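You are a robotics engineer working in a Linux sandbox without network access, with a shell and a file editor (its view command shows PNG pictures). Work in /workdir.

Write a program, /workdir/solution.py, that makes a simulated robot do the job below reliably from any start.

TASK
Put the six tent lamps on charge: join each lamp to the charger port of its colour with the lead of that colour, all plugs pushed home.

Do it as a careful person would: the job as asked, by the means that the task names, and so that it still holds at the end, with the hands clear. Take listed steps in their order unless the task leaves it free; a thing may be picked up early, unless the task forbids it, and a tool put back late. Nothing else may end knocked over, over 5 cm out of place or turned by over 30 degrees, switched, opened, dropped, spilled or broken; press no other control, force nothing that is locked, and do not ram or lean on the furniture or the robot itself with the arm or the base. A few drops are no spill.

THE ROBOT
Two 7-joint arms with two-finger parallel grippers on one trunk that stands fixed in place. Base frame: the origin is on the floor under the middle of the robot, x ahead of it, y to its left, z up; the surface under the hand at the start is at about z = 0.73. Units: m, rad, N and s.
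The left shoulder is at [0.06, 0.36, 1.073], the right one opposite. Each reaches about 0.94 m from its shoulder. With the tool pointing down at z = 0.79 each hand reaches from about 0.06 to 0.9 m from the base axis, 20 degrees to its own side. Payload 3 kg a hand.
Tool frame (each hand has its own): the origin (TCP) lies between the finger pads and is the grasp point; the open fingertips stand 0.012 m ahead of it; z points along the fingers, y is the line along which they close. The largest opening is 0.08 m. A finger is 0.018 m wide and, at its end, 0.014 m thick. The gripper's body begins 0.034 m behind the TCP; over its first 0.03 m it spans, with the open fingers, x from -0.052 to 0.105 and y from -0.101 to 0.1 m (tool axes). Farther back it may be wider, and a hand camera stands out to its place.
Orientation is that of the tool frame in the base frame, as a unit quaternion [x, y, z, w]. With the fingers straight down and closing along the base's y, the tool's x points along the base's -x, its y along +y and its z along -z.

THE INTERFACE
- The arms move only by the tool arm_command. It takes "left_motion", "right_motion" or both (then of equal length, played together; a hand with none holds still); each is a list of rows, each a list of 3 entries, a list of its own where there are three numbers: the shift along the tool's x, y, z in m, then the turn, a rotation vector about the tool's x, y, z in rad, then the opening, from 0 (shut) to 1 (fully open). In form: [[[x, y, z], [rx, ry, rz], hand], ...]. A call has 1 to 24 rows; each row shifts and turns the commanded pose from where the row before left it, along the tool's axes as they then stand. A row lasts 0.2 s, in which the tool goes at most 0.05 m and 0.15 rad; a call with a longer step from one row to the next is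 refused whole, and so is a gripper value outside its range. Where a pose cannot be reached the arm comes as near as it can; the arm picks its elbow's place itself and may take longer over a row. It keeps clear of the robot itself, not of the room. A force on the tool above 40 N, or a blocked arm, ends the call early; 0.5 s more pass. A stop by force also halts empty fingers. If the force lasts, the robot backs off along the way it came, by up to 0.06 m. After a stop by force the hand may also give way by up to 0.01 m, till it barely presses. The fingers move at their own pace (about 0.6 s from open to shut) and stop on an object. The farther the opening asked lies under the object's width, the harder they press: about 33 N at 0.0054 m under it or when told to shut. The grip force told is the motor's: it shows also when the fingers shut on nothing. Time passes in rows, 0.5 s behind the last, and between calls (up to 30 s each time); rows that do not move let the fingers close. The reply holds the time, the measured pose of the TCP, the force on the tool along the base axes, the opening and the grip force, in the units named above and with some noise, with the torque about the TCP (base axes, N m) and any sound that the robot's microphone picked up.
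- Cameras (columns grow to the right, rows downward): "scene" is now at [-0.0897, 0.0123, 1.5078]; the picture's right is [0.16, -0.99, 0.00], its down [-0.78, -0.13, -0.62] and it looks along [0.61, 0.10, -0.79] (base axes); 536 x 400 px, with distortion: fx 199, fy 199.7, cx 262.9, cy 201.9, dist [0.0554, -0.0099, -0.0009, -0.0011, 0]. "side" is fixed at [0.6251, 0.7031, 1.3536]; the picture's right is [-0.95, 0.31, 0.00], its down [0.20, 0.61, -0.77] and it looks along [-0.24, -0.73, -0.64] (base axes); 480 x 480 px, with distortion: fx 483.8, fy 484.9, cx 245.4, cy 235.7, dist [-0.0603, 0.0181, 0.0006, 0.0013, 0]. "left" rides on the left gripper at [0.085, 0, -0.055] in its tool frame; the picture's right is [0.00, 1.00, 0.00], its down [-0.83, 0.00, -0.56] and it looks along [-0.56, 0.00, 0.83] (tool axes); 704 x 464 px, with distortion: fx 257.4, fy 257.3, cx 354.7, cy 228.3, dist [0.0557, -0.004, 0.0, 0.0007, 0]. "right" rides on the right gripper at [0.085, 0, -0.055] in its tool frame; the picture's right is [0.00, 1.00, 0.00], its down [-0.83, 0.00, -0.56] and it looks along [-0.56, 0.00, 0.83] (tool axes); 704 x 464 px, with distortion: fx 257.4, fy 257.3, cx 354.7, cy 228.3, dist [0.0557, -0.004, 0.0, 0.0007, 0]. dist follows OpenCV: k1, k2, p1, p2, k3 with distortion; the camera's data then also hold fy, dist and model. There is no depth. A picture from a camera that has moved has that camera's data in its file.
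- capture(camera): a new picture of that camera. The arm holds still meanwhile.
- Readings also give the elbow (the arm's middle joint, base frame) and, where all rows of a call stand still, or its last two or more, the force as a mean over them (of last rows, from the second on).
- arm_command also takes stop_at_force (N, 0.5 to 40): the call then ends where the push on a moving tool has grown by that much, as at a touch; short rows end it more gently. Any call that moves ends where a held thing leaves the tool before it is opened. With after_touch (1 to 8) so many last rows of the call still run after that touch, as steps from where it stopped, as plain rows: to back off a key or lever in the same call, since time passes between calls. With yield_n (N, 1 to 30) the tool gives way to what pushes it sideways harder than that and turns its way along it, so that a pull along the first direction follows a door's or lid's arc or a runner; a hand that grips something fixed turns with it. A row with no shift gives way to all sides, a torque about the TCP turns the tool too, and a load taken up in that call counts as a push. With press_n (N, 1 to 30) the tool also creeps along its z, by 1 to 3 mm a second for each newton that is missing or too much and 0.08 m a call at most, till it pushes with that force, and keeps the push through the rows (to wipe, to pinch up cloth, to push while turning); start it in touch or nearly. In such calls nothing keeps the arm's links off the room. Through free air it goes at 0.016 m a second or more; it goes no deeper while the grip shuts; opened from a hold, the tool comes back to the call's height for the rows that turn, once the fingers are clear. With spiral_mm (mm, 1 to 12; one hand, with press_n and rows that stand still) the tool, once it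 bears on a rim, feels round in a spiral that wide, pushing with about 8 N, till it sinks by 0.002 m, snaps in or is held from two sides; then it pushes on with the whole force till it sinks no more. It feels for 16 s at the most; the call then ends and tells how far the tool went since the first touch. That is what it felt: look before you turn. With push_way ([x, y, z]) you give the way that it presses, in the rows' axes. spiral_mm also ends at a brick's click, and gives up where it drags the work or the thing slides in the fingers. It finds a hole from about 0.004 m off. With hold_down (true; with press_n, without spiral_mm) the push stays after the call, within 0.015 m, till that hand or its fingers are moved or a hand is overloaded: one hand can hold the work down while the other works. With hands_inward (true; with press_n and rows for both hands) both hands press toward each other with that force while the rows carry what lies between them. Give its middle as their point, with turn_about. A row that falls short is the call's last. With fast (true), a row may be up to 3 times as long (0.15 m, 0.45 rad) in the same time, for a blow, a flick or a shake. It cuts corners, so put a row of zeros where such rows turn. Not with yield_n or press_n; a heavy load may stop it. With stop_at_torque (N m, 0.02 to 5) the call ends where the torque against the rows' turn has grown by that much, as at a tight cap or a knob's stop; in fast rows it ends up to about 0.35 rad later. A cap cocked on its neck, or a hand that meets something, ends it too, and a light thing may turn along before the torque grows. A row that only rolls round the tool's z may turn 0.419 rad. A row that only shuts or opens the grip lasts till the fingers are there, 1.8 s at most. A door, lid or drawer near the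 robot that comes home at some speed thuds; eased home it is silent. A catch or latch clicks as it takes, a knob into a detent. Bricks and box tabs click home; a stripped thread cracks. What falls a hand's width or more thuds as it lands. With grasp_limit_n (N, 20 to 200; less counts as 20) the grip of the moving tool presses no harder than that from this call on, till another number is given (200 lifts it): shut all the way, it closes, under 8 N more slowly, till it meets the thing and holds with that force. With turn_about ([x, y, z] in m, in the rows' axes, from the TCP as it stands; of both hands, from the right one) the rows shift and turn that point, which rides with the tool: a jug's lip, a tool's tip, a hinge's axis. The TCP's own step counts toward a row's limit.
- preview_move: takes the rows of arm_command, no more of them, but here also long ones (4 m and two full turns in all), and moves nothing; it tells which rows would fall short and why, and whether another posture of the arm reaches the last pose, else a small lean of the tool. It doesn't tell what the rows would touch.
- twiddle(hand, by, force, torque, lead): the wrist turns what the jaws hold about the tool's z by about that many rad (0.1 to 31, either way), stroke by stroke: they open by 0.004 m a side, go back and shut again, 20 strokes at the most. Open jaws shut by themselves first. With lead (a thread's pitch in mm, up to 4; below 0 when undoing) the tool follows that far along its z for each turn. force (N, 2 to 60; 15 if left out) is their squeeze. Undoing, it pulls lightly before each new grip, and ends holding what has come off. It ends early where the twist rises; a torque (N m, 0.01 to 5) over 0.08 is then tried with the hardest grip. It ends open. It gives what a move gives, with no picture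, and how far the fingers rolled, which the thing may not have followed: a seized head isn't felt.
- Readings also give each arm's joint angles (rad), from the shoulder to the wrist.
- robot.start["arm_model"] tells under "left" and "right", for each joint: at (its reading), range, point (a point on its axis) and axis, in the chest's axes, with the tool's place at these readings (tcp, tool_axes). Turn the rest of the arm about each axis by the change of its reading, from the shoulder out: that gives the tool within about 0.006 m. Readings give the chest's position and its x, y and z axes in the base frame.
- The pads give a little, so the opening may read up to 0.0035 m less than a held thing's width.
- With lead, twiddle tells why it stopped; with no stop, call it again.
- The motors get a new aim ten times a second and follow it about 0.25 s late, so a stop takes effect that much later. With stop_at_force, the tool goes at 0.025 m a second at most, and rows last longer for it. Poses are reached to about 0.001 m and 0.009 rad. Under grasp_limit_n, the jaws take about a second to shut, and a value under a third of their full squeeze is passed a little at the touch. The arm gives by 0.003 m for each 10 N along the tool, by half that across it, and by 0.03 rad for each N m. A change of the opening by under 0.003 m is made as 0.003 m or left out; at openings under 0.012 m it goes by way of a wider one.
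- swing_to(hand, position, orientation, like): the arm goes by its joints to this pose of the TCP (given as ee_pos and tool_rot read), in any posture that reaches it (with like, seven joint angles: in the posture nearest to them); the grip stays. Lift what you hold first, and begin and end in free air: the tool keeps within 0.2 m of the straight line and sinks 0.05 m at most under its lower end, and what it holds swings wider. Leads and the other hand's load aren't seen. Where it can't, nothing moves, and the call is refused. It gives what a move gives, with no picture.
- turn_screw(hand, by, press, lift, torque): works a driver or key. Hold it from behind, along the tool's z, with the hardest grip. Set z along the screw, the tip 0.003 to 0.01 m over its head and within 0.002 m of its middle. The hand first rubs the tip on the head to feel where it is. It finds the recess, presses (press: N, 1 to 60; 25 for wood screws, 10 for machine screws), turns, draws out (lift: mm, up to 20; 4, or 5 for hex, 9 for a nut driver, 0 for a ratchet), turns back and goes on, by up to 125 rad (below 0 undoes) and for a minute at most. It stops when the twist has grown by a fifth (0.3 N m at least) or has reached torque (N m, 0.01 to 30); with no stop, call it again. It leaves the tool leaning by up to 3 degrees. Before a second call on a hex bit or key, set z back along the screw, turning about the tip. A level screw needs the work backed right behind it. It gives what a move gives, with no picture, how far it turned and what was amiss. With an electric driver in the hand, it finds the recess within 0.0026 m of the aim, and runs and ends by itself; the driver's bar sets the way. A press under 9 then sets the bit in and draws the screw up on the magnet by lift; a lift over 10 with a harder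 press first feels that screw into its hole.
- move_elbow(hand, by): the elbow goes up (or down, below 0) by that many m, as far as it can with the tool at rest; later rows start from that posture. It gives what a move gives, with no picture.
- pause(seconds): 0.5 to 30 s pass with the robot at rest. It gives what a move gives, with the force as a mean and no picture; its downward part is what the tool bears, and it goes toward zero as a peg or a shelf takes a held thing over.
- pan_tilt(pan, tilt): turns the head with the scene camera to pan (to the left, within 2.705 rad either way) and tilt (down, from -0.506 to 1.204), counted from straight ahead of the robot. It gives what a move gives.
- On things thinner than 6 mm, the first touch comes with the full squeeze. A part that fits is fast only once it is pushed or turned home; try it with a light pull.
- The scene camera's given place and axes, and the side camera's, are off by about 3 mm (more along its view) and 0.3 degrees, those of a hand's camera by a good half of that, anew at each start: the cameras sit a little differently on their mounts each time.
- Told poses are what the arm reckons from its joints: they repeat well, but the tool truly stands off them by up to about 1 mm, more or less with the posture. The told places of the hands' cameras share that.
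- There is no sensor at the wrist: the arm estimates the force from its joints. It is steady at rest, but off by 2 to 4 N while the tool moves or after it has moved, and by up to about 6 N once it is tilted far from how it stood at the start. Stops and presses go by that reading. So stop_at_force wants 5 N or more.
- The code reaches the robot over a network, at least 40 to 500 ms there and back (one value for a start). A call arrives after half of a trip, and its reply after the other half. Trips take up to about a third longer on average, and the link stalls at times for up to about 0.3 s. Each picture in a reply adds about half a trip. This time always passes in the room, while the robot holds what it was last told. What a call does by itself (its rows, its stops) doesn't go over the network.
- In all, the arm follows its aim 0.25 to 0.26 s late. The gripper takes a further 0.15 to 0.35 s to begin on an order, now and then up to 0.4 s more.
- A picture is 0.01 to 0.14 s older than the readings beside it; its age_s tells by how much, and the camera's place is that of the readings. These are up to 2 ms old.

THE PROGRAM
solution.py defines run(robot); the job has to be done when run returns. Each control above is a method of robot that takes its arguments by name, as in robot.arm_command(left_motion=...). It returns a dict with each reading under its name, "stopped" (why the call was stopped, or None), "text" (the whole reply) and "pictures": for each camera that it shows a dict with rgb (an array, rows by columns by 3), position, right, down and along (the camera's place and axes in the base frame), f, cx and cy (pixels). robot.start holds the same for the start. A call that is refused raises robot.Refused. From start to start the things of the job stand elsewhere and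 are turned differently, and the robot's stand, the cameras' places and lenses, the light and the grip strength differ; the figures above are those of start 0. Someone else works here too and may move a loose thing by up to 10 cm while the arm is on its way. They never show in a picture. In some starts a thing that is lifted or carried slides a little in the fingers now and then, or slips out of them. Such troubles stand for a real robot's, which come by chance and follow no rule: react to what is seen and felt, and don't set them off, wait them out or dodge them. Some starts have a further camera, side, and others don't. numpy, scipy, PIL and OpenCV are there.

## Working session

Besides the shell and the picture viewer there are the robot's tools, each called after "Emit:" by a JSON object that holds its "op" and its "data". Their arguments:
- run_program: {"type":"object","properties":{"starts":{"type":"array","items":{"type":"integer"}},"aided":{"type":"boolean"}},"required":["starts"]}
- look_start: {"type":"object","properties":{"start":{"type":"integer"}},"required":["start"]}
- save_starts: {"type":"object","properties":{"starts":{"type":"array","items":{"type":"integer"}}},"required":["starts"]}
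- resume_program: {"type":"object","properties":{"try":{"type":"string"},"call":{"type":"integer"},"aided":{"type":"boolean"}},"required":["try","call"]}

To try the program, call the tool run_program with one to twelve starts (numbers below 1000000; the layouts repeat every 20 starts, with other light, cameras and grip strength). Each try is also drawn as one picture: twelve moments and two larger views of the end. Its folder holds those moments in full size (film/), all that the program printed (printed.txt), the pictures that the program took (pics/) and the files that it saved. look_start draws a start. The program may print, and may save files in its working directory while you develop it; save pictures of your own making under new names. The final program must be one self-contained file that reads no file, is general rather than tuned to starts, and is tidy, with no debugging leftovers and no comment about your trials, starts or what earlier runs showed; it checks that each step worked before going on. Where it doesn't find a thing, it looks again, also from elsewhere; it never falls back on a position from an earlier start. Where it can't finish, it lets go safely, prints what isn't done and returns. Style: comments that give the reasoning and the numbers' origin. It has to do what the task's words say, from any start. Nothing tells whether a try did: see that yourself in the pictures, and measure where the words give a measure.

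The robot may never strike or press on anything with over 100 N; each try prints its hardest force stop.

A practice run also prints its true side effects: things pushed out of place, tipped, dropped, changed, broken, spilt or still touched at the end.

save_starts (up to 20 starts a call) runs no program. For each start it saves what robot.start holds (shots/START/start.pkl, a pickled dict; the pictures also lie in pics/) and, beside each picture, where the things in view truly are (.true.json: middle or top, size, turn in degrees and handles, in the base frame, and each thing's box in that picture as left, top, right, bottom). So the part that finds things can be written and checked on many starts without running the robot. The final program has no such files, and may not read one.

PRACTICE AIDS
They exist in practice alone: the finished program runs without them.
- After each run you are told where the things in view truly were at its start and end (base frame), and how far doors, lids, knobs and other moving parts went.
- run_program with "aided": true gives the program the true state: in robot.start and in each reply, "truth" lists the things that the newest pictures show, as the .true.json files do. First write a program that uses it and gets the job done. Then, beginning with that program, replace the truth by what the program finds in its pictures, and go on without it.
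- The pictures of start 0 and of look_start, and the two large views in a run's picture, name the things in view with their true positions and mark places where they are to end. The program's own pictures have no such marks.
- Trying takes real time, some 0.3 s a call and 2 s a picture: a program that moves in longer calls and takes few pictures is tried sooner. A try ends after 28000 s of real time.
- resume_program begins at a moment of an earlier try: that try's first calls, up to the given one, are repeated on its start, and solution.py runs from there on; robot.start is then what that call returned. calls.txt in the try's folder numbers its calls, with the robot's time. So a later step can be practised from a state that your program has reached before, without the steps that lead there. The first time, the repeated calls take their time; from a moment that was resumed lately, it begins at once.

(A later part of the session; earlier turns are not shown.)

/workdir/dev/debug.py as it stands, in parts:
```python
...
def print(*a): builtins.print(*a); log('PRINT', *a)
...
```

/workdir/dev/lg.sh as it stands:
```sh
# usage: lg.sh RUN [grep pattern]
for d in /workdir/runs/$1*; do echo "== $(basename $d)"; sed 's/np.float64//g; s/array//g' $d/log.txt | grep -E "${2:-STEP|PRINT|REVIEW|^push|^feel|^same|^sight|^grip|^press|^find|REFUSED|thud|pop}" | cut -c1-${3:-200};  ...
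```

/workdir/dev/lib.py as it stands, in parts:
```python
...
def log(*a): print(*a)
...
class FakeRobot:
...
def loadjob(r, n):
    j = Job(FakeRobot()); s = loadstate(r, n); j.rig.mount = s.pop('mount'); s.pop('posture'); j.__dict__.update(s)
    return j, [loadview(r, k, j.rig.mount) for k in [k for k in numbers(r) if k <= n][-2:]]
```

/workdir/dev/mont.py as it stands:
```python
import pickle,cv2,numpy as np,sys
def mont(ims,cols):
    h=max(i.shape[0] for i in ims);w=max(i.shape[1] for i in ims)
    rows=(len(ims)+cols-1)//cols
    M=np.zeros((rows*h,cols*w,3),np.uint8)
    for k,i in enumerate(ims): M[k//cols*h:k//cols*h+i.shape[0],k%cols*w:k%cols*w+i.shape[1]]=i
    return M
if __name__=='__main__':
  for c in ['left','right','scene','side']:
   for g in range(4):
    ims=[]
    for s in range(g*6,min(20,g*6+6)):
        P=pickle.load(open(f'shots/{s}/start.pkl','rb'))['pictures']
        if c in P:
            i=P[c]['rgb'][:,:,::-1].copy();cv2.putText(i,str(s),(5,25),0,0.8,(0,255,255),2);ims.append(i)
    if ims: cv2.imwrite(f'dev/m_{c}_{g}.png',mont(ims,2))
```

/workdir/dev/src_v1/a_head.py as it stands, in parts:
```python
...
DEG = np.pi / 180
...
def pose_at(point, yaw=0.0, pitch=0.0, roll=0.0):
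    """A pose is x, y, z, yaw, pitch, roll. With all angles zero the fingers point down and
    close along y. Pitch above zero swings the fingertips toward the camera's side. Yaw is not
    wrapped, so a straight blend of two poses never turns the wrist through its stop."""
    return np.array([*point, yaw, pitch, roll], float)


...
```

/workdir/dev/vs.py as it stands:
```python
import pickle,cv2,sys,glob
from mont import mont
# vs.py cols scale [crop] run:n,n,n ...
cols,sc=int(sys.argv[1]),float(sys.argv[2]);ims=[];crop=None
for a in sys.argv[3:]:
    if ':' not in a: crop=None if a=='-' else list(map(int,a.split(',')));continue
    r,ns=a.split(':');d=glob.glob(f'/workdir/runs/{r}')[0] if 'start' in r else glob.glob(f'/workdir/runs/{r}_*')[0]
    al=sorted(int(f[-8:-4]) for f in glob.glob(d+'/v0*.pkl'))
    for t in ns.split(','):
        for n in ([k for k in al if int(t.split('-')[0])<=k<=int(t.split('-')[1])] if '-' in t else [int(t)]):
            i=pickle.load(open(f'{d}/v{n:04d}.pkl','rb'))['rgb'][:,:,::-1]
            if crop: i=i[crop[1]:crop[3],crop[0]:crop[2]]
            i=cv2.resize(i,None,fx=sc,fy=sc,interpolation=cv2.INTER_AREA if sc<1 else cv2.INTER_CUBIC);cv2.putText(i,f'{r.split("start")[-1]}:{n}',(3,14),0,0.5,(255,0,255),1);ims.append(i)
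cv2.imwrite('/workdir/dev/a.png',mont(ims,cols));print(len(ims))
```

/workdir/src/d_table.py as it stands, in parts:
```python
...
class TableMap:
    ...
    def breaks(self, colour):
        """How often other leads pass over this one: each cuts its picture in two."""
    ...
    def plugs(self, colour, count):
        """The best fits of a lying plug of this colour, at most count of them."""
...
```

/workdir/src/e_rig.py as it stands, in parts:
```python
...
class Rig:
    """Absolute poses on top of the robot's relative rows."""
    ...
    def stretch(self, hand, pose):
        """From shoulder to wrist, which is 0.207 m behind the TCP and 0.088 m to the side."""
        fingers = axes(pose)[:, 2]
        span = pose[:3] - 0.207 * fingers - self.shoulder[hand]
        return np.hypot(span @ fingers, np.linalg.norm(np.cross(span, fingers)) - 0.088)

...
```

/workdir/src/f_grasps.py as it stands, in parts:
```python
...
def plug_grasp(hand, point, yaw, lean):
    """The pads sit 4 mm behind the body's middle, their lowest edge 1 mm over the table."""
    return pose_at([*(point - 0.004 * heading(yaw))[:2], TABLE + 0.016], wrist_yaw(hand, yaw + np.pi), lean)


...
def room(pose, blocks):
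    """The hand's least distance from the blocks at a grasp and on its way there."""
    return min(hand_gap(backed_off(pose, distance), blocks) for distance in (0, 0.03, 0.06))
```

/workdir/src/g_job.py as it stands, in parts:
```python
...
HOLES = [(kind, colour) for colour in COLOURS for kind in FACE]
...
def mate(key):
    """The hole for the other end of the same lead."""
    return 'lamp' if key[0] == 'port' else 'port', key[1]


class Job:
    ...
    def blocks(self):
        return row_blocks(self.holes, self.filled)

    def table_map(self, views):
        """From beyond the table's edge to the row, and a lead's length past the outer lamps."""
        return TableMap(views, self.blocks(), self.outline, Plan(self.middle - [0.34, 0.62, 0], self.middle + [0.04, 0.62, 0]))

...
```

```bash
cd /workdir/dev; python3 vs.py 2 1.2 020_start2:462,501,505,558 || (grep -n "look left" ../runs/020_start2/log.txt | tail -8)
```

```text
639:   look left 505
680:   look left 538
698:   look left 553
716:   look left 567
721:   look left 570
725:   look left 573
732:   look left 579
750:   look left 593Traceback (most recent call last):
  File "/workdir/dev/vs.py", line 11, in <module>
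    i=pickle.load(open(f'{d}/v{n:04d}.pkl','rb'))['rgb'][:,:,::-1]
                  ~~~~^^^^^^^^^^^^^^^^^^^^^^^^^^
FileNotFoundError: [Errno 2] No such file or directory: '/workdir/runs/020_start2/v0558.pkl'
```

View /workdir/dev/a.png

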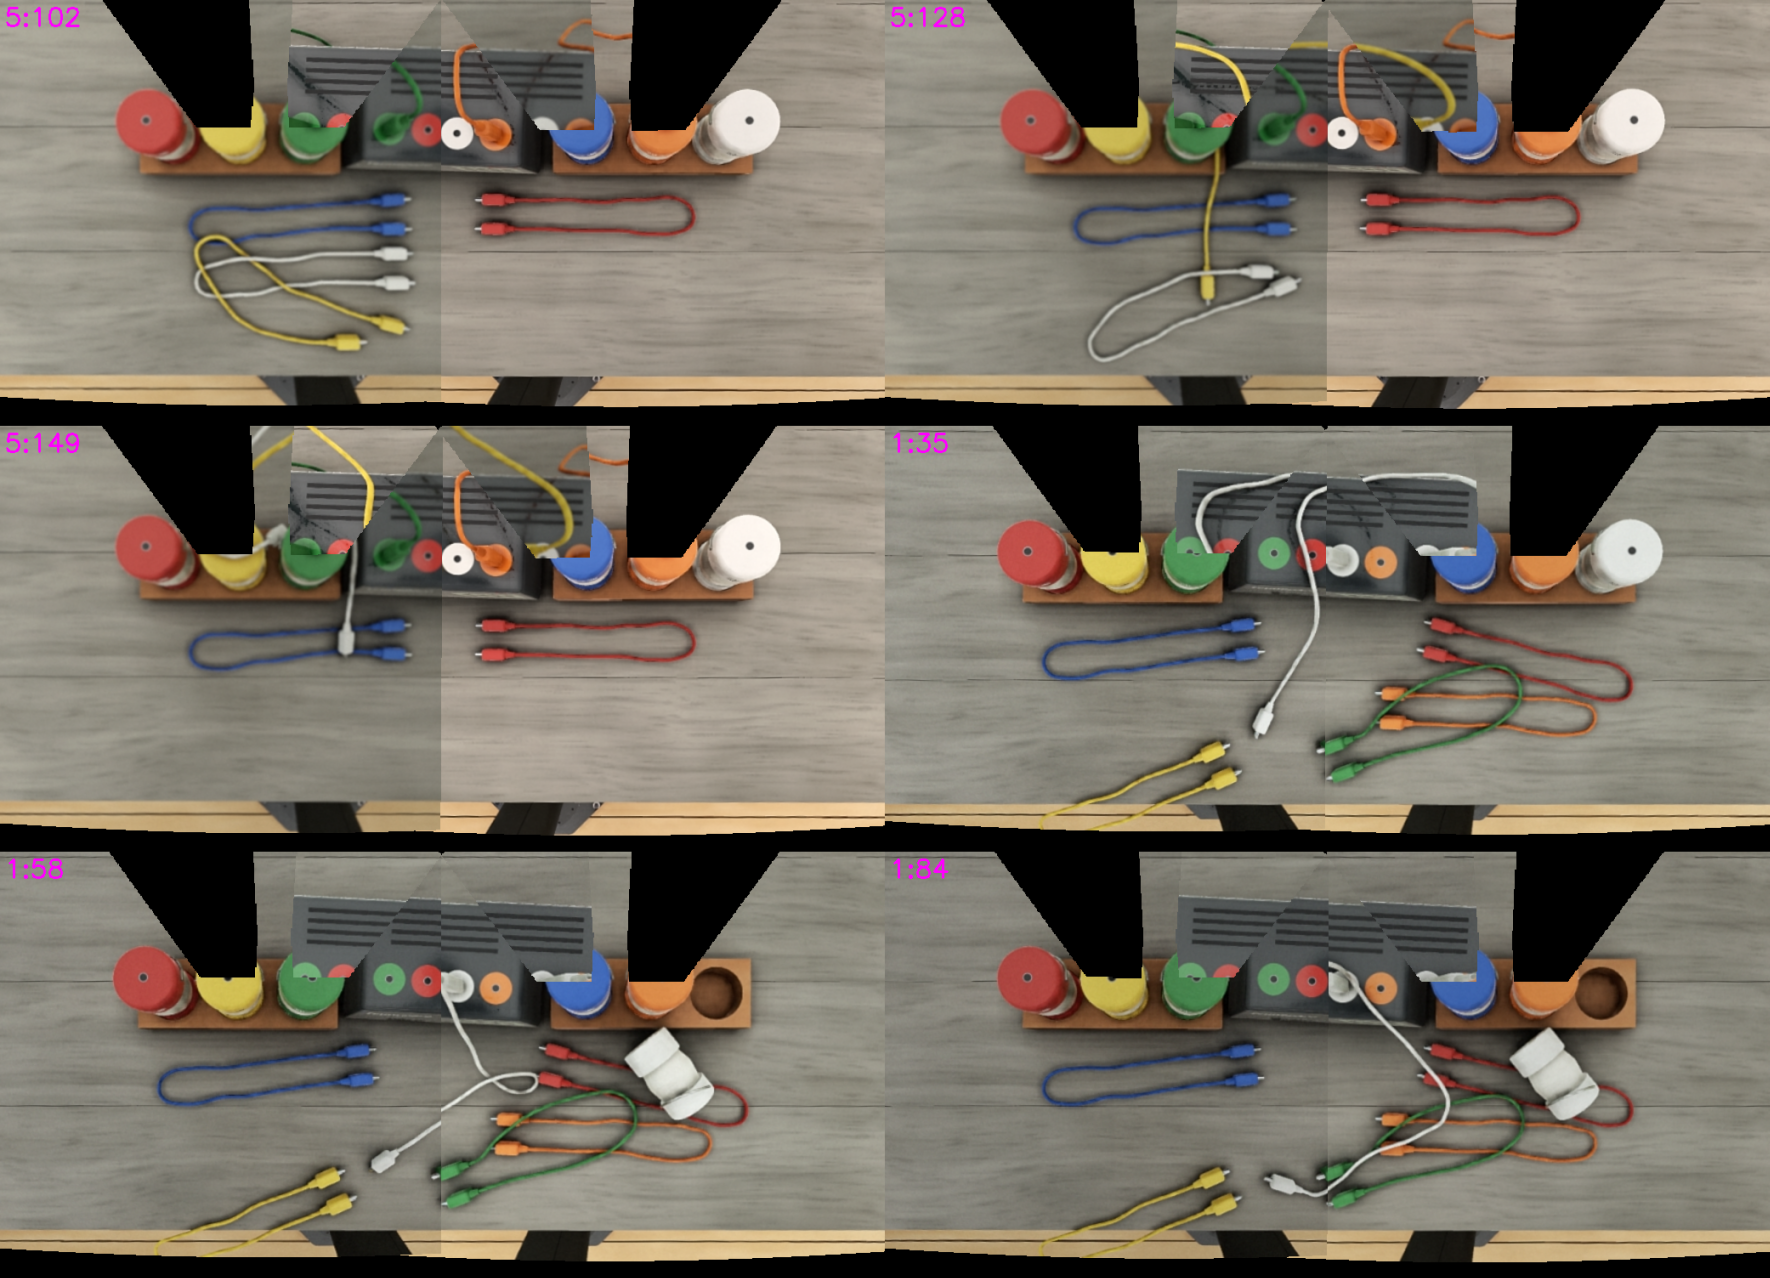

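```bash
cd /workdir/dev; python3 vs.py 3 0.8 020_start2:462,501,505,553,485,538
```

```text
6
```

View /workdir/dev/a.png

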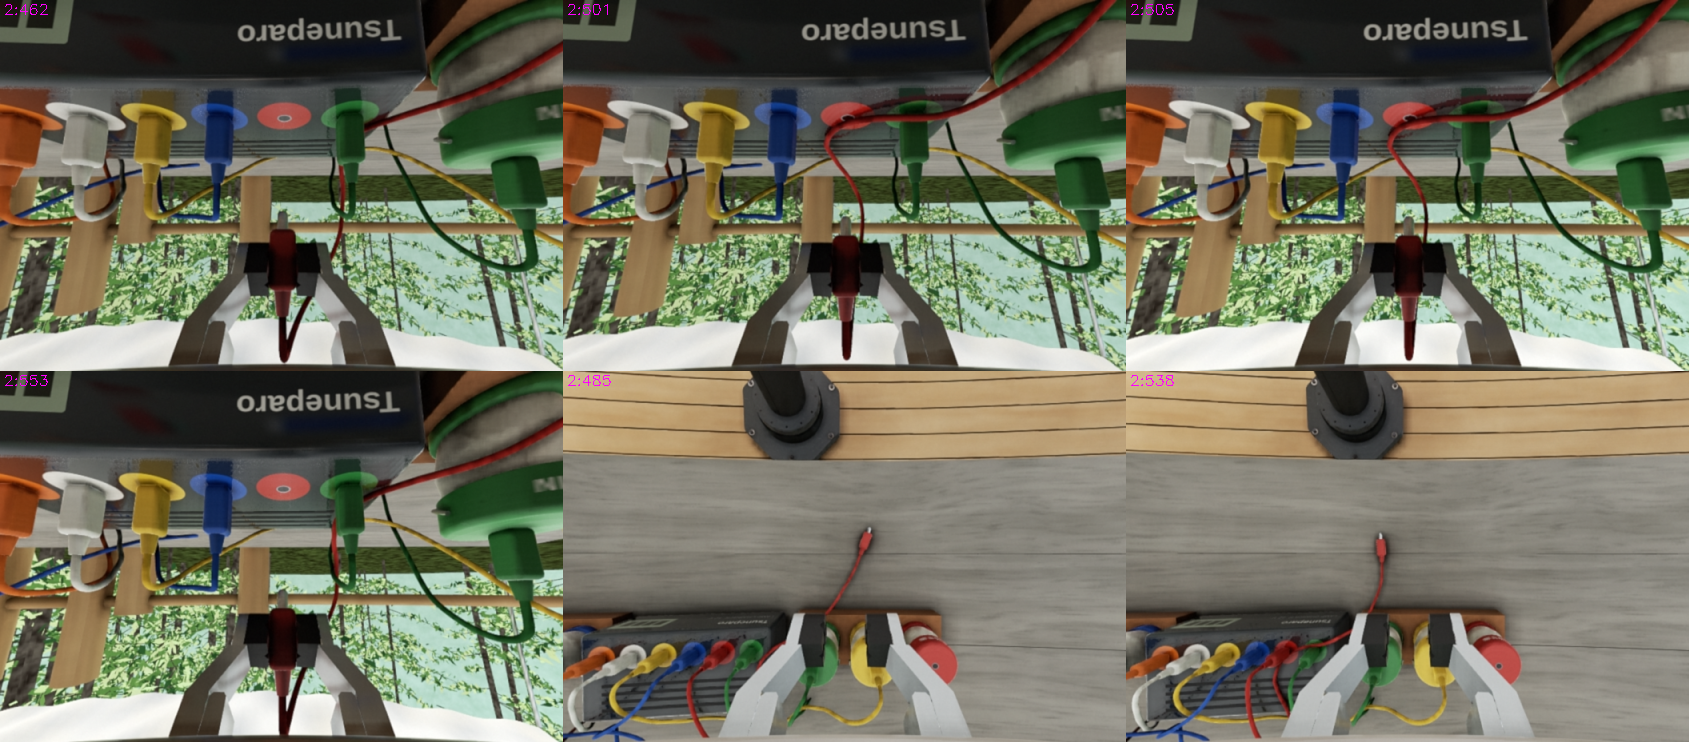

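```bash
cd /workdir; for r in "2 101 110" "2 271 280" "2 365 374" "3 133 142" "3 262 271"; do set -- $r; sed 's/np.float64//g; s/array//g' runs/020_start$1/log.txt | awk "/call $2\$/,/PRINT/" | cut -c1-170 | grep -v " r \[0.40\| l \[0.40"; done; grep -c "REVIEW moved" runs/*/log.txt | grep -v ":0"; grep -n "look left" runs/020_start1/log.txt | tail -12 | tr '\n' ' '
```

```text
STEP connect left ('port', 'yellow') cost 1.89 at [0.585 0.097] buried 0 lean 45 call 101
   #102 t=175/405 r [0.3994 -0.5504 1.1004 | 0 20 -0] e[-0.6 -0.4  0.4] F[-0.6, -1.0, 0.7] w0.0193 q[-0.1 -0.3 -0.3  2.3 -0.2  1.5 -0.3]  
   #102 t=175/405 l [0.5804 0.1363 0.8028 | 90 45 0] e[-3.9 -1.1  0.5] F[0.2, 2.0, -1.0] w0.0193 q[0.2 0.5 0.1 2.1 1.3 0.7 0.7]  
   look left 103
same_plug [ 0.1 -1.3] -0 q0.95
   #104 t=177/408 l [0.5808 0.1060 0.7580 | 89 45 0] e[-4.  -0.6  0.7] F[0.1, 2.6, 1.3] w0.0193 q[0.2 0.7 0.1 2.  1.4 0.7 0.6]  
   #105 t=178/410 l [0.5810 0.1056 0.7581 | 90 45 0] e[-3.8  6.3 12.1] F[-0.6, 2.0, -0.8] w0.0193 q[0.2 0.7 0.1 2.  1.4 0.7 0.6] {'stop_at_force': 8} ["stopped in row 2 (
PRINT yellow lead: something is under the fingers
STEP move_lead right ('port', 'red') cost 4.06 at [ 0.701 -0.236] buried 0 lean 0 call 271
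   #272 t=472/1105 l [0.3998 0.5492 1.0998 | 0 20 0] e[-0.2 -0.8 -0.2] F[1.1, 2.1, 0.6] w0.0193 q[-0.2 -0.3 -0.2  2.3 -0.2  1.5 -0.3]  
   #272 t=472/1105 r [0.7032 -0.2324 0.8151 | -18 -21 0] e[-2.   4.6  1.2] F[-0.8, -1.4, 0.6] w0.0264 q[ 0.4  0.6 -0.2  2.  -0.4  0.2  0.9]  
   look right 273
   #274 t=473/1108 r [0.6984 -0.2314 0.7583 | -18 -21 0] e[-2.6  4.8  0.8] F[1.0, -0.6, 0.9] w0.0264 q[ 0.4  0.8 -0.2  2.  -0.4  0.1  0.9]  
   #275 t=475/1110 r [0.7021 -0.2329 0.7447 | -18 -21 0] e[-2.4  4.4  0.8] F[-5.0, -0.6, 6.4] w0.0264 q[ 0.4  0.8 -0.2  1.9 -0.4  0.1  0.9] {'stop_at_force': 8} 
PRINT red lead: something is under the fingers
STEP connect right ('port', 'orange') cost 2.4 at [ 0.622 -0.081] buried 0 lean 45 call 365
   #366 t=636/1462 l [0.3999 0.5495 1.1003 | -0 20 -0] e[-0.1 -0.5  0.3] F[0.4, 1.0, 0.2] w0.0193 q[-0.2 -0.3 -0.3  2.3 -0.2  1.5 -0.3]  
   #366 t=636/1462 r [0.5950 -0.1113 0.8048 | -124 45 -0] e[-3.6  3.8  2.5] F[1.8, -2.6, 0.8] w0.0204 q[0.3 0.5 0.1 2.1 2.1 0.4 0.6]  
   look right 367
same_plug [1.8 1.9] -0 q0.95
   #368 t=637/1464 r [0.6127 -0.0850 0.7603 | -124 45 -0] e[-4.2  3.8  3. ] F[3.2, -1.3, 1.1] w0.0204 q[0.3 0.7 0.1 2.  2.1 0.4 0.5]  
   #369 t=638/1466 r [0.6134 -0.0840 0.7580 | -124 45 -0] e[-7.7 -1.2 12. ] F[0.4, -2.6, 1.7] w0.0203 q[0.3 0.7 0.1 2.  2.1 0.4 0.5] {'stop_at_force': 8} ["stopped in row
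PRINT orange lead: something is under the fingers
STEP connect left ('port', 'yellow') cost 1.73 at [0.38  0.074] buried 0 lean 45 call 133
   #134 t=220/474 r [0.3997 -0.5506 1.1004 | -0 20 -0] e[-0.3 -0.6  0.4] F[0.4, -1.1, 0.1] w0.0193 q[-0.  -0.3 -0.3  2.3 -0.2  1.5 -0.3]  
   #134 t=220/474 l [0.3721 0.1132 0.8043 | 96 45 0] e[-3.1 -1.7  2. ] F[-1.7, -0.9, 0.6] w0.0193 q[0.4 0.2 0.1 2.7 2.  0.7 0.3]  
   look left 135
same_plug [-0.7 -0.8] 1 q0.94
   #136 t=221/476 l [0.3741 0.0835 0.7592 | 97 45 0] e[-3.6 -1.4  1.9] F[-1.5, -1.4, 0.6] w0.0193 q[0.4 0.4 0.1 2.6 2.1 0.6 0.2]  
   #137 t=222/477 l [0.3742 0.0821 0.7579 | 97 45 -0] e[-4.4  4.5 11.9] F[-0.6, -0.7, 1.2] w0.0193 q[0.4 0.4 0.1 2.6 2.1 0.6 0.2] {'stop_at_force': 8} ["stopped in row 2 
PRINT yellow lead: something is under the fingers
STEP connect right ('lamp', 'white') cost 1.29 at [0.466 0.13 ] buried - lean 35 call 262
   #263 t=445/1038 r [0.4931 0.1139 0.8020 | -25 35 -0] e[-3.5 -1.8 -6.1] F[-0.3, -0.3, -1.1] w0.0193 q[0.5 0.8 0.2 1.6 0.4 1.1 0.9]  
   look right 264
same_plug [2.2 1.9] 4 q0.87
   #265 t=446/1042 r [0.4760 0.1261 0.7563 | -21 35 -0] e[-1.4 -2.1 -2.1] F[3.7, -2.2, 9.3] w0.0193 q[0.5 0.9 0.2 1.5 0.4 1.  0.8]  
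   #266 t=447/1045 r [0.4749 0.1265 0.7554 | -21 35 -1] e[ 3.1 -3.8  9.4] F[0.8, 0.2, 0.1] w0.0193 q[0.5 0.9 0.2 1.5 0.4 1.  0.8] {'stop_at_force': 8} ["stopped in row 3 
PRINT white lead: something is under the fingers
506:   look left 391 517:   look left 400 522:   look left 403 526:   look left 406 537:   look left 417 539:   look left 419 541:   look left 421 558:   look left 434 563:   look left 437 567:   look left 440 574:   look left 446 592:   look left 460 
```

```bash
cd /workdir/dev; cat lib.py | head -50; python3 vs.py 3 0.8 020_start2:103,273,367 020_start3:135,264 020_start1:419
```

```text
import glob,pickle,sys,os,json
sys.path.insert(0,'/workdir/dev')
for _f in sorted(glob.glob('/workdir/src/[a-y]_*.py')): exec(compile(open(_f).read(),_f,'exec'))
from mont import mont
np.set_printoptions(precision=4,suppress=True,linewidth=200)
def pkview(f):
    p=pickle.load(open(f,'rb'));v=View(p,p['hand'],np.array(p['tcp']),Rotation.from_quat(p['quat']).as_matrix(),p['width']);v.truth=p.get('truth');return v
def save(ims,cols=1,name='a',sc=1):
    ims=[np.clip(i,0,255).astype(np.uint8) for i in ims];ims=[(i[:,:,::-1] if i.ndim==3 else np.dstack([i]*3)) for i in ims]
    m=mont(ims,cols)
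    if sc!=1: m=cv2.resize(m,None,fx=sc,fy=sc,interpolation=cv2.INTER_AREA if sc<1 else cv2.INTER_CUBIC)
    cv2.imwrite(f'/workdir/dev/{name}.png',m)
RUNS=sorted(glob.glob('/workdir/runs/008_*'),key=lambda s:int(s.split('start')[1]))
def truth_plugs(run):
    s=int(run.split('start')[1].split('/')[0])%20;T={}
    for c in ['scene','left','right','side']:
        for t in json.load(open(f'/workdir/shots/{s}/pics/000_{c}.true.json'))['things']:
            if 'plug' in t['name']: T[tuple(t['centre'])]=t['name'].split()[0]
    return [(c,np.array(p)) for p,c in T.items()]
def log(*a): print(*a)
def rundir(r): return glob.glob(f'/workdir/runs/{r}')[0] if 'start' in r else glob.glob(f'/workdir/runs/{r}_*')[0]
def numbers(r, kind='v'): return sorted(int(f[-8:-4]) for f in glob.glob(rundir(r) + f'/{kind}[0-9]*.pkl'))
def loadview(r, n, mount=None):
    p = pickle.load(open(f'{rundir(r)}/v{n:04d}.pkl', 'rb'))
    pic = dict(rgb=p['rgb'], f=p['focal'][0], fy=p['focal'][1], cx=p['centre'][0], cy=p['centre'][1], dist=p['dist'], position=p['told'][0], right=p['told'][1][0], down=p['told'][1][1], along=p['told'][1][2])
    v = View(pic, p['hand'], p['tool'], p['tool_axes'], p['opening']); v.remount(p['mount'] if mount is None else mount[p['hand']]); v.number = n
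    return v
def loadstate(r, n): return pickle.load(open(f'{rundir(r)}/s{n:04d}.pkl', 'rb'))
class FakeRobot:
    def __init__(s): s.start = pickle.load(open('/workdir/shots/0/start.pkl', 'rb'))
def loadjob(r, n):
    j = Job(FakeRobot()); s = loadstate(r, n); j.rig.mount = s.pop('mount'); s.pop('posture'); j.__dict__.update(s)
    return j, [loadview(r, k, j.rig.mount) for k in [k for k in numbers(r) if k <= n][-2:]]
6
```

```bash
cd /workdir; sed 's/np.float64//g; s/array//g' runs/020_start2/log.txt | grep -E " l \[|swing_to left|STEP|move_elbow left" | awk '/call 12$/,/call 141$/' | cut -c1-100 | grep -E "swing|STEP|32|0 20|45 -?0\] e|35 -?0\] e" | grep -v "\-45" | head -50; sed 's/np.float64//g; s/array//g' runs/020_start3/log.txt | grep -E " r \[|swing_to right|STEP" | awk '/call 108$/,/call 271$/' | cut -c1-100 | grep -v "\-45\|\-55"
```

```text
STEP connect left ('port', 'white') cost 3.24 at [0.617 0.16 ] buried 0 lean 45 call 12
   #13 t=19/39 l [0.6040 0.1987 0.8019 | 107 45 -0] e[-0.5 -0.1 -0.4] F[-1.0, 2.1, -0.2] w0.0199 q[0
   #15 t=20/42 l [0.6131 0.1714 0.7570 | 109 45 0] e[-0.7  0.7 -0.3] F[0.4, 3.3, -1.2] w0.0199 q[0.1
   #16 t=22/45 l [0.6149 0.1641 0.7452 | 109 45 0] e[-1.2  0.4 -0.8] F[-1.2, 2.6, -2.0] w0.0199 q[0.
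   #18 t=23/48 l [0.6150 0.1640 0.7452 | 109 45 0] e[-1.1  0.3 -0.8] F[-1.2, 2.5, -1.7] w0.0124 q[0.
   #19 t=25/52 l [0.6151 0.1648 0.8446 | 108 45 0] e[-1.   1.1 -1.4] F[-0.6, 2.6, -2.3] w0.0124 q[0.
   #21 t=32/69 l [0.5974 0.1750 1.2145 | 0 0 0] e[-0.3  0.6 -0.5] F[1.7, 2.3, 0.9] w0.0124 q[ 0.3  0
   #40 t=64 swing_to left el[0.25 0.33 1.34] q[0.2 0.4 0.  1.6 0.  1.4 0.1] 
   #41 t=67/144 l [0.6805 0.2550 0.9792 | -0 32 -0] e[-0.2  0.3  0.9] F[-0.3, 0.8, 1.0] w0.0193 q[0.
STEP lay_again right ('port', 'white') cost 4.91 at [ 0.778 -0.012] buried 0 lean 0 call 43
   #44 t=72/151 l [0.4008 0.5488 1.1002 | -0 20 -0] e[ 0.8 -1.2  0.2] F[0.8, 1.0, 1.5] w0.0193 q[-0.
   #70 t=122/273 l [0.6800 0.2530 0.9776 | -0 32 -0] e[-0.7 -1.7 -0.7] F[0.5, 0.3, 0.6] w0.0193 q[0.
STEP connect right ('lamp', 'white') cost 2.48 at [ 0.604 -0.149] buried - lean 35 call 72
   #73 t=127/280 l [0.4001 0.5491 1.1001 | -0 20 -0] e[ 0.1 -0.9  0.1] F[1.0, 1.4, 1.9] w0.0193 q[-0
   #99 t=168/395 l [0.6780 0.2532 0.9777 | -0 32 -0] e[-2.7 -1.5 -0.6] F[-0.3, 2.2, 0.4] w0.0193 q[0
STEP connect left ('port', 'yellow') cost 1.89 at [0.585 0.097] buried 0 lean 45 call 101
   #102 t=175/405 l [0.5804 0.1363 0.8028 | 90 45 0] e[-3.9 -1.1  0.5] F[0.2, 2.0, -1.0] w0.0193 q[0
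   #104 t=177/408 l [0.5808 0.1060 0.7580 | 89 45 0] e[-4.  -0.6  0.7] F[0.1, 2.6, 1.3] w0.0193 q[0.
   #105 t=178/410 l [0.5810 0.1056 0.7581 | 90 45 0] e[-3.8  6.3 12.1] F[-0.6, 2.0, -0.8] w0.0193 q[
   #106 t=180/412 l [0.5817 0.1037 1.0087 | 90 45 0] e[ 0.7 -1.9 -1.3] F[-0.1, 1.7, 0.0] w0.0193 q[0
   #107 t=183 swing_to left el[0.25 0.33 1.34] q[0.1 0.4 0.  1.6 0.  1.4 0.1] 
   #108 t=186/416 l [0.6803 0.2548 0.9788 | 0 32 -0] e[-0.4  0.1  0.5] F[0.9, 0.3, 0.3] w0.0193 q[0.
STEP connect left ('port', 'yellow') cost 1.86 at [0.551 0.098] buried 0 lean 45 call 110
   #111 t=194/428 l [0.5507 0.1390 0.8016 | 90 45 -0] e[-0.2  0.3 -0.7] F[-0.5, 2.0, 0.7] w0.0193 q[
   #113 t=195/430 l [0.5504 0.1084 0.7568 | 90 45 -0] e[-0.1 -0.2 -0.5] F[-0.2, 4.8, -0.8] w0.0193 q
   #114 t=197/432 l [0.5510 0.1015 0.7454 | 90 45 -0] e[ 0.4  0.3 -0.6] F[-0.1, 3.7, -0.1] w0.0193 q
   #116 t=198/436 l [0.5510 0.1017 0.7455 | 90 45 -0] e[ 0.4  0.5 -0.5] F[0.0, 3.8, 0.0] w0.0124 q[0
   #117 t=199/439 l [0.5502 0.1009 0.8450 | 90 45 0] e[-0.4 -0.3 -1. ] F[-1.7, 2.0, -2.6] w0.0124 q[
   #121 t=213/472 l [0.5374 0.2032 1.1752 | -0 0 0] e[ 0.4 -0.1  0.2] F[0.0, 1.4, 0.4] w0.0124 q[ 0.
   #122 t=216/478 l [0.6320 0.1312 1.0345 | -0 0 0] e[-0.  -0.1 -0.5] F[-1.7, 2.5, -1.0] w0.0124 q[ 
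   #138 t=239 swing_to left el[0.25 0.33 1.34] q[ 0.2  0.4 -0.   1.6  0.   1.4  0.1] 
   #139 t=242/528 l [0.6815 0.2547 0.9787 | 0 32 -0] e[0.8 0.  0.4] F[-0.1, 1.5, 0.4] w0.0193 q[0.1 
STEP connect left ('lamp', 'yellow') cost 1.13 at [0.607 0.19 ] buried - lean 35 call 141
STEP connect right ('lamp', 'orange') cost 0.6 at [ 0.47  -0.185] buried - lean 35 call 108
   #109 t=177/391 r [0.5011 -0.1741 0.8084 | 20 35 -0] e[-0.7 -0.4  0.3] F[-0.5, -0.8, -0.2] w0.0193
   #111 t=178/393 r [0.4775 -0.1826 0.7578 | 21 35 -0] e[-0.7  0.2 -0.6] F[1.2, -1.4, -1.8] w0.0193 
   #112 t=180/394 r [0.4728 -0.1848 0.7463 | 21 35 -0] e[0.2 0.1 0.3] F[1.2, 0.4, -2.2] w0.0193 q[ 0
   #114 t=181/397 r [0.4729 -0.1847 0.7464 | 21 35 -0] e[0.3 0.2 0.4] F[1.2, 0.5, -2.1] w0.0124 q[ 0
   #115 t=183/403 r [0.5097 -0.1133 1.0699 | 0 -0 -0] e[-0.2 -0.4 -0.1] F[0.7, 0.3, 0.0] w0.0124 q[ 
   #130 t=208 swing_to right el[ 0.14 -0.33  1.39] q[ 0.5  0.  -0.1  2.1  0.1  1.3  0.3] 
   #131 t=211/463 r [0.6117 -0.1489 0.9783 | -0 32 -0] e[ 0.3  1.2 -0. ] F[0.8, 0.3, -1.8] w0.0193 q
STEP connect left ('port', 'yellow') cost 1.73 at [0.38  0.074] buried 0 lean 45 call 133
   #134 t=220/474 r [0.3997 -0.5506 1.1004 | -0 20 -0] e[-0.3 -0.6  0.4] F[0.4, -1.1, 0.1] w0.0193 q
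   #140 t=230/483 r [0.6120 -0.1510 0.9769 | 0 32 -0] e[ 0.6 -0.9 -1.4] F[-1.2, -1.3, -2.4] w0.0193 
STEP connect left ('port', 'yellow') cost 1.82 at [0.413 0.078] buried 0 lean 45 call 142
   #143 t=238/499 r [0.4003 -0.5500 1.1005 | 0 20 -0] e[0.3 0.  0.5] F[0.3, 0.9, -1.1] w0.0193 q[-0.
   #171 t=287/588 r [0.6115 -0.1511 0.9765 | 0 32 -0] e[ 0.1 -1.  -1.8] F[0.7, -1.8, -2.1] w0.0193 q
STEP lay_again left ('port', 'yellow') cost 4.5 at [0.629 0.032] buried 0 lean 0 call 173
   #174 t=292/597 r [0.4007 -0.5502 1.1005 | -0 20 -0] e[ 0.7 -0.2  0.5] F[-1.2, 0.3, -1.6] w0.0193 
   #200 t=340/732 r [0.6134 -0.1507 0.9750 | -0 32 -1] e[ 2.  -0.6 -3.3] F[1.1, -1.2, -1.7] w0.0193 
STEP connect left ('lamp', 'yellow') cost 0.53 at [ 0.449 -0.077] buried - lean 35 call 202
   #203 t=344/739 r [0.4006 -0.5504 1.1001 | 0 20 -0] e[ 0.6 -0.4  0.1] F[1.7, 0.8, -0.6] w0.0193 q[
   #228 t=382/874 r [0.6108 -0.1498 0.9741 | 0 32 -0] e[-0.6  0.3 -4.2] F[0.2, -0.9, -3.2] w0.0193 q
STEP connect left ('port', 'white') cost 1.27 at [0.459 0.067] buried 0 lean 45 call 230
   #231 t=389/889 r [0.4006 -0.5505 1.1000 | 0 20 -0] e[ 0.6 -0.5  0. ] F[1.1, 0.4, -2.5] w0.0193 q[
   #260 t=440/1028 r [0.6097 -0.1509 0.9740 | 0 32 -0] e[-1.7 -0.8 -4.3] F[-1.2, -0.1, -1.6] w0.0193
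STEP connect right ('lamp', 'white') cost 1.29 at [0.466 0.13 ] buried - lean 35 call 262
   #263 t=445/1038 r [0.4931 0.1139 0.8020 | -25 35 -0] e[-3.5 -1.8 -6.1] F[-0.3, -0.3, -1.1] w0.019
   #265 t=446/1042 r [0.4760 0.1261 0.7563 | -21 35 -0] e[-1.4 -2.1 -2.1] F[3.7, -2.2, 9.3] w0.0193 
   #266 t=447/1045 r [0.4749 0.1265 0.7554 | -21 35 -1] e[ 3.1 -3.8  9.4] F[0.8, 0.2, 0.1] w0.0193 q
   #267 t=450/1048 r [0.4757 0.1261 1.0100 | -20 35 -0] e[ 0.8 -0.4  0. ] F[-0.2, -1.8, 0.5] w0.0193
   #268 t=452 swing_to right el[ 0.14 -0.33  1.39] q[0.3 0.  0.1 2.1 0.1 1.2 0.3] 
   #269 t=455/1054 r [0.6117 -0.1488 0.9783 | -0 32 -0] e[ 0.3  1.3 -0. ] F[0.4, -1.2, -2.0] w0.0193
STEP connect left ('lamp', 'white') cost 3.05 at [0.461 0.13 ] buried - lean 35 call 271grep: warning: stray \ before -
```

View /workdir/dev/a.png

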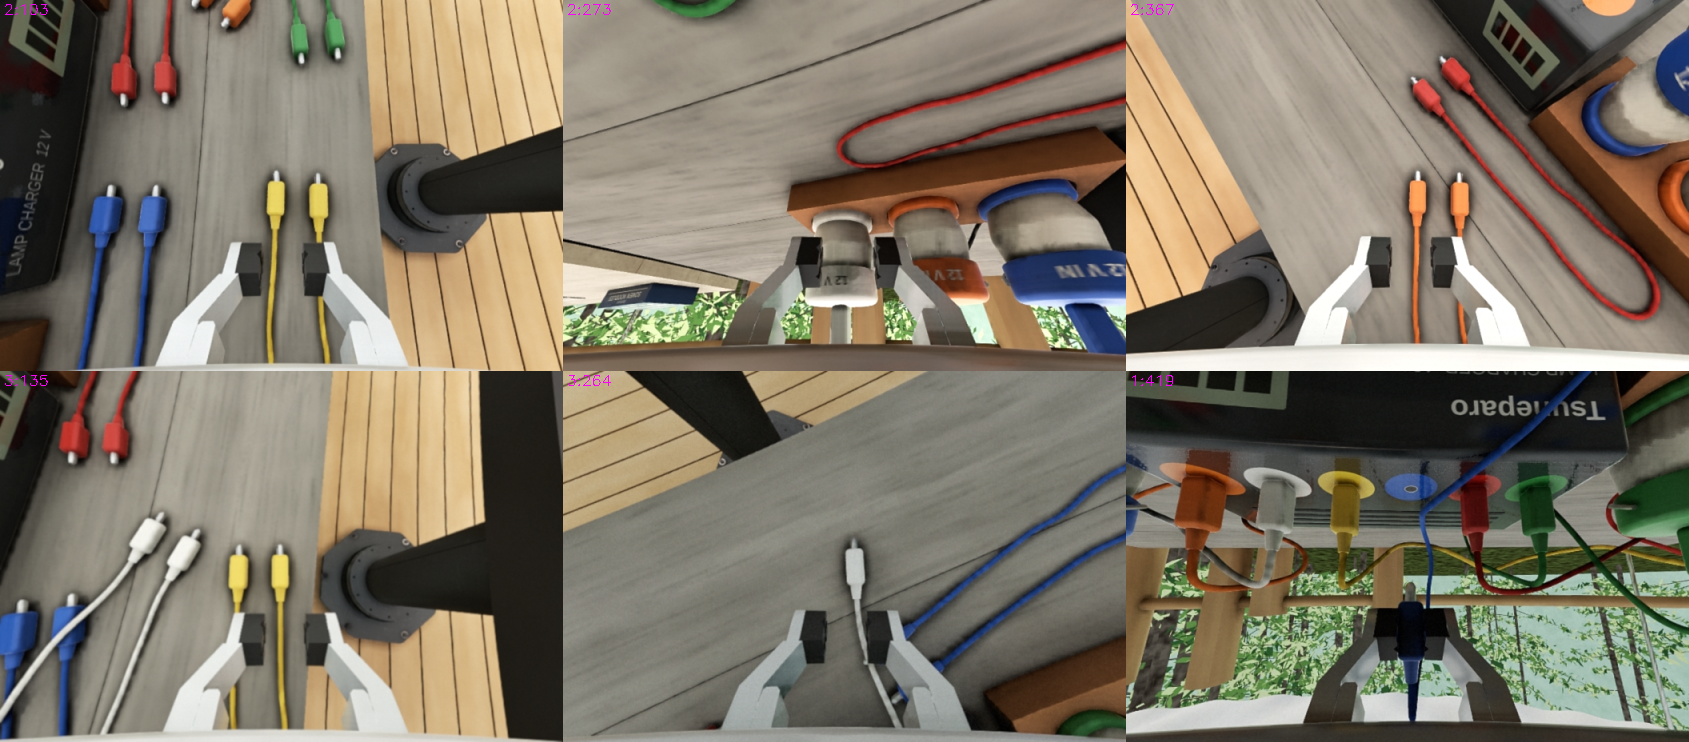

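```bash
cd /workdir/dev; cat maps.py; cat > t20.py <<'E'
from lib import *
for r,n in [('020_start1',336),('020_start2',43),('020_start2',216),('020_start2',309),('020_start2',486),('020_start2',539),('020_start3',173),('020_start3',416)]+[('020_start%d'%s,n) for s,n in [(1,42),(1,136),(1,195),(1,265),(1,364),(1,435),(2,72),(2,141),(2,245),(2,339),(2,406),(2,568),(3,42),(3,108),(3,202),(3,262),(3,345),(3,445)]]:
    j,v=loadjob(r,n); t=j.table_map(v)
    key=[k for k in HOLES if k not in j.filled and mate(k) in j.filled][0]
    p=t.plugs(key[1],1); port=j.holes[mate(key)]
    s=(j.spots[key[1]][-1]-port)[:2]
    if not p: print(r,n,key,'none'); continue
    p=p[0]
    print(r,n,key[1],'spot',s.round(3),round(np.arctan2(s[1],-s[0])/DEG),'plug',(p.point-port)[:2].round(3),round(np.arctan2(np.sin(p.yaw),-np.cos(p.yaw))/DEG),'gaps',[round(room(plug_grasp('left',p.point,p.yaw,l*DEG),j.blocks())*1000) for l in (45,35,30,25)], 'breaks',t.breaks(key[1]), 'port y',round(port[1]-j.middle[1],3))
E
python3 t20.py; python3 maps.py 2 0.7 020_start1:336 020_start2:43,216,309 020_start3:173,416
```

```text
from lib import *
# maps.py cols scale run:n,n
ims=[]
for a in sys.argv[3:]:
    r,ns=a.split(':'); al=numbers(r,'s')
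    for t in ns.split(','):
        for n in ([k for k in al if int(t.split('-')[0])<=k<=int(t.split('-')[1])] if '-' in t else [int(t)]):
            j,vs=loadjob(r,n); plan=Plan(j.middle-[0.33,0.52,0],j.middle+[0.17,0.52,0]); pts=plan.points(LYING)
            best=np.full(plan.shape,np.inf); im=np.zeros(plan.shape+(3,),np.float32)
            for v in vs:
                rgb,seen=v.warp(pts); c=np.linalg.norm(pts-v.position,axis=-1); use=seen&(c<best); im[use]=rgb[use]; best[use]=c[use]
            im=np.ascontiguousarray(im[::-1,::-1]); cv2.putText(im,f'{r.split("start")[-1]}:{n}',(5,30),0,1,(255,0,255),2); ims.append(im)
save(ims,int(sys.argv[1]),sc=float(sys.argv[2]))
020_start1 336 yellow spot [-0.19   0.155] 39 plug [-0.16   0.162] 27 gaps [-4, 6, 13, 19] breaks 0 port y -0.018
020_start2 43 white spot [-0.19  0.18] 43 plug [-0.167  0.169] 33 gaps [2, 11, 17, 23] breaks 0 port y -0.054
020_start2 216 blue spot [-0.19  0.18] 43 plug [-0.151  0.165] 50 gaps [-15, -7, -3, 1] breaks 0 port y 0.018
020_start2 309 green spot [-0.19  0.18] 43 plug [-0.151  0.181] 43 gaps [-7, 0, 3, 4] breaks 0 port y 0.09
020_start2 486 red spot [-0.19  0.18] 43 plug [-0.147  0.191] 20 gaps [-22, 4, 11, 18] breaks 0 port y 0.054
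020_start2 539 red spot [-0.19  0.13] 34 plug [-0.136  0.114] -3 gaps [-41, -12, 3, 17] breaks 0 port y 0.054
020_start3 173 yellow spot [-0.21   0.155] 36 plug [-0.16   0.138] 62 gaps [-5, 5, 7, 11] breaks 0 port y -0.018
020_start3 416 blue spot [-0.19   0.155] 39 plug [-0.159  0.118] 40 gaps [-8, -2, 4, 9] breaks 0 port y 0.018
020_start1 42 white spot [-0.19  0.13] 34 plug [-0.175  0.127] 24 gaps [19, 25, 33, 39] breaks 0 port y -0.054
020_start1 136 green spot [-0.19   0.155] 39 plug [-0.171  0.151] 0 gaps [-6, 17, 29, 40] breaks 0 port y 0.09
020_start1 195 orange spot [-0.19  0.13] 34 plug [-0.153  0.139] 37 gaps [-5, 11, 15, 20] breaks 0 port y -0.09
020_start1 265 red spot [-0.19  -0.155] -39 plug [-0.169 -0.145] -19 gaps [-3, 17, 26, 34] breaks 0 port y 0.054
020_start1 364 yellow spot [-0.19 -0.13] -34 plug [-0.156 -0.115] -1 gaps [-12, 9, 20, 32] breaks 0 port y -0.018
020_start1 435 blue spot [-0.19   0.155] 39 plug [-0.17   0.142] 2 gaps [-22, 10, 27, 41] breaks 0 port y 0.018
020_start2 72 white spot [-0.19 -0.18] -43 plug [-0.173 -0.137] -27 gaps [0, 18, 27, 34] breaks 0 port y -0.053
020_start2 141 yellow spot [-0.19  0.18] 43 plug [-0.17   0.167] 30 gaps [-4, 16, 22, 29] breaks 0 port y -0.018
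020_start2 245 blue spot [-0.19  0.13] 34 plug [-0.196  0.133] 36 gaps [19, 33, 43, 51] breaks 0 port y 0.018
020_start2 339 green spot [-0.19   0.129] 34 plug [-0.168  0.142] 18 gaps [0, 23, 34, 43] breaks 0 port y 0.091
020_start2 406 orange spot [-0.19 -0.18] -44 plug [-0.181 -0.163] -16 gaps [0, 32, 42, 53] breaks 0 port y -0.089
020_start2 568 red spot [-0.19  0.18] 43 plug [-0.154  0.178] 4 gaps [-17, 7, 21, 33] breaks 0 port y 0.054
020_start3 42 green spot [-0.19  -0.155] -39 plug [-0.171 -0.145] -33 gaps [9, 20, 28, 35] breaks 0 port y 0.09
020_start3 108 orange spot [-0.19  -0.154] -39 plug [-0.16  -0.144] -20 gaps [-5, 14, 20, 27] breaks 0 port y -0.091
020_start3 202 yellow spot [-0.19 -0.13] -34 plug [-0.18 -0.11] -16 gaps [6, 32, 42, 53] breaks 0 port y -0.017
020_start3 262 white spot [-0.19   0.155] 39 plug [-0.163  0.134] 25 gaps [6, 13, 18, 24] breaks 0 port y -0.054
020_start3 345 red spot [-0.19  -0.155] -39 plug [-0.191 -0.15 ] -11 gaps [9, 45, 59, 69] breaks 0 port y 0.054
020_start3 445 blue spot [-0.19 -0.13] -34 plug [-0.16  -0.147] 9 gaps [-6, 15, 26, 38] breaks 0 port y 0.019
```

View /workdir/dev/a.png

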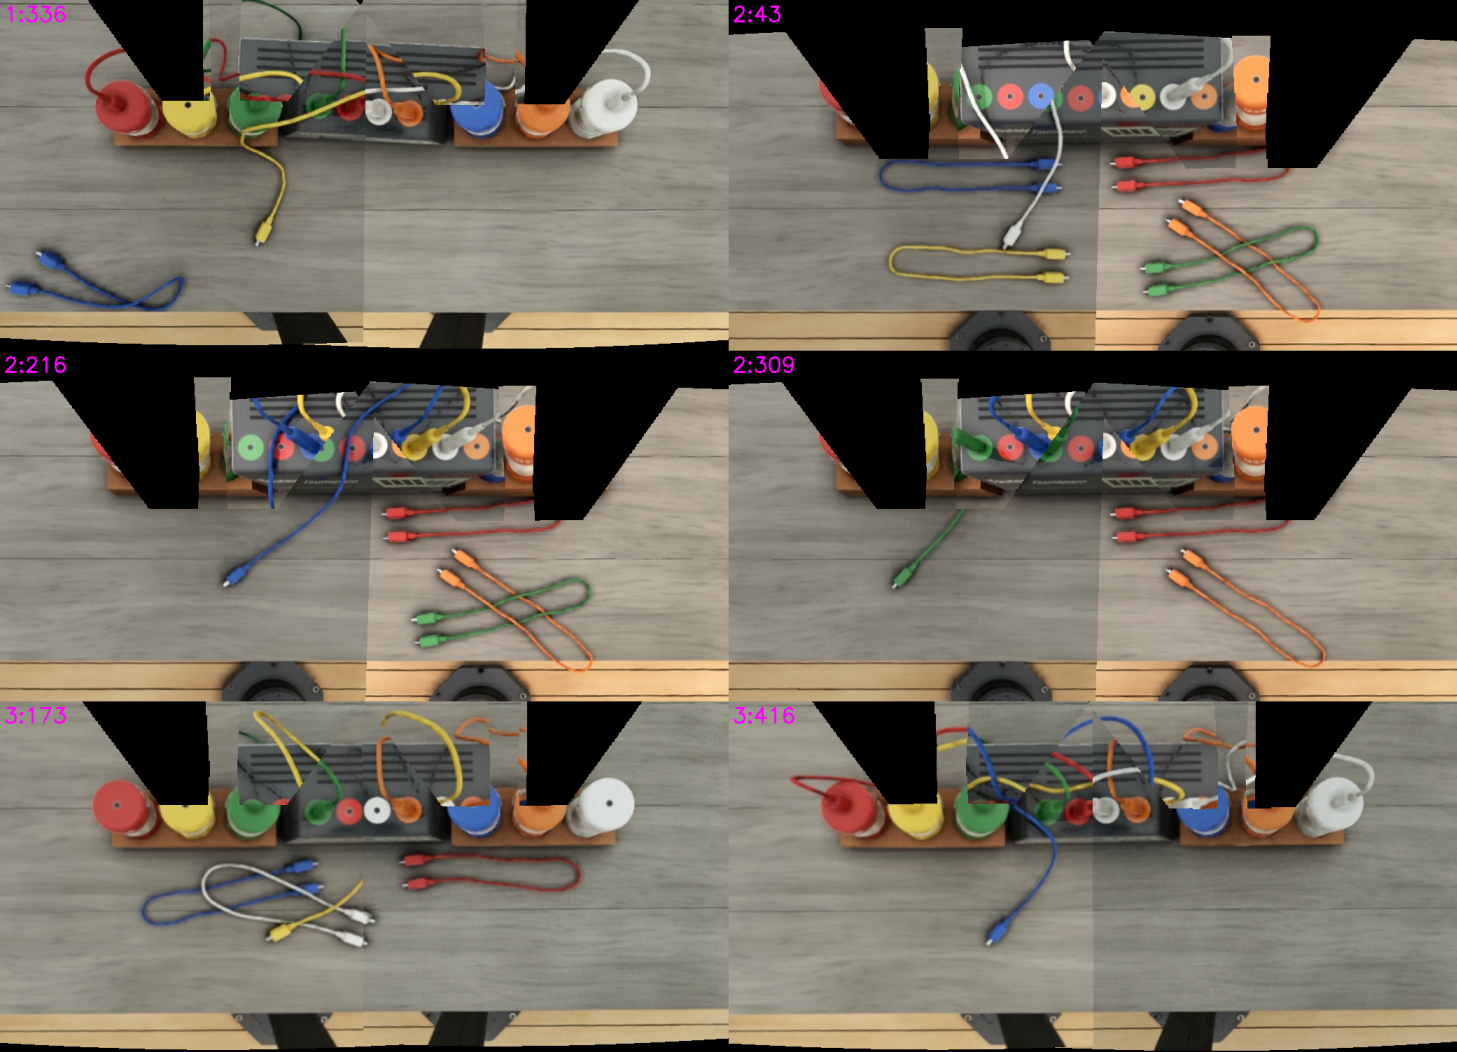

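```bash
cd /workdir/dev; cat > t21.py <<'E'
from lib import *
import re
rig=Rig(FakeRobot())
print([ (j, np.round(r,2)) for j,r in enumerate(FakeRobot().start['arm_model']['left']['range'])])
for p in [(0.3471,0.2172,0.9709,100,43),(0.3621,0.2257,0.9704,107,44),(0.3697,0.4528,0.9692,-113,44),(0.3357,0.4962,0.9711,-96,45),(0.3558,0.4654,0.7941,55,-12),(0.3895,0.4016,1.009,-8,0)]:
    print(p, round(rig.stretch('left',pose_at(p[:3],p[3]*DEG,p[4]*DEG)),3))
D=[]
for f in glob.glob('/workdir/runs/020*/log.txt'):
    for l in open(f):
        m=re.search(r' ([lr]) \[([^|]*)\|([^\]]*)\].* q\[([^\]]*)\]',l)
        if m:
            p=np.array(m[2].split(),float);a=np.array(m[3].split(),float)*DEG;q=np.array(m[4].split(),float)
            D.append([rig.stretch({'l':'left','r':'right'}[m[1]],np.r_[p,a]),*q])
D=np.array(D)
for lo in np.arange(0.18,0.36,0.02):
    s=D[(D[:,0]>=lo)&(D[:,0]<lo+0.02)]
    if len(s): print(round(lo,2),len(s),s[:,4].min(),s[:,4].max())
print(D.min(0),D.max(0))
E
python3 t21.py; grep -h "^sight" ../runs/020*/log.txt | grep -v "calls 2"
```

```text
[(0, array([-2.86,  2.86])), (1, array([-1.73,  1.73])), (2, array([-2.86,  2.86])), (3, array([0.1 , 3.04])), (4, array([-2.86,  2.86])), (5, array([-0.58,  3.12])), (6, array([-3.65,  2.08]))]
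(0.3471, 0.2172, 0.9709, 100, 43) 0.179
(0.3621, 0.2257, 0.9704, 107, 44) 0.177
(0.3697, 0.4528, 0.9692, -113, 44) 0.173
(0.3357, 0.4962, 0.9711, -96, 45) 0.177
(0.3558, 0.4654, 0.7941, 55, -12) 0.213
(0.3895, 0.4016, 1.009, -8, 0) 0.283
0.18 5 2.9 3.0
0.2 7 2.8 2.9
0.22 7 2.8 2.8
0.24 5 2.7 2.8
0.26 18 2.6 2.9
0.28 22 2.5 2.8
0.3 28 2.4 2.7
0.32 36 2.4 2.7
0.34 61 2.3 2.6
[ 0.1727 -2.3    -1.6    -2.4     1.1    -2.8    -0.4    -2.4   ] [0.6781 2.7    1.5    2.4    3.     2.9    1.8    2.1   ]
sight_hole ('port', 'blue') [0. 0. 0.] calls 6
sight_hole ('port', 'red') [0. 0. 0.] calls 6
```

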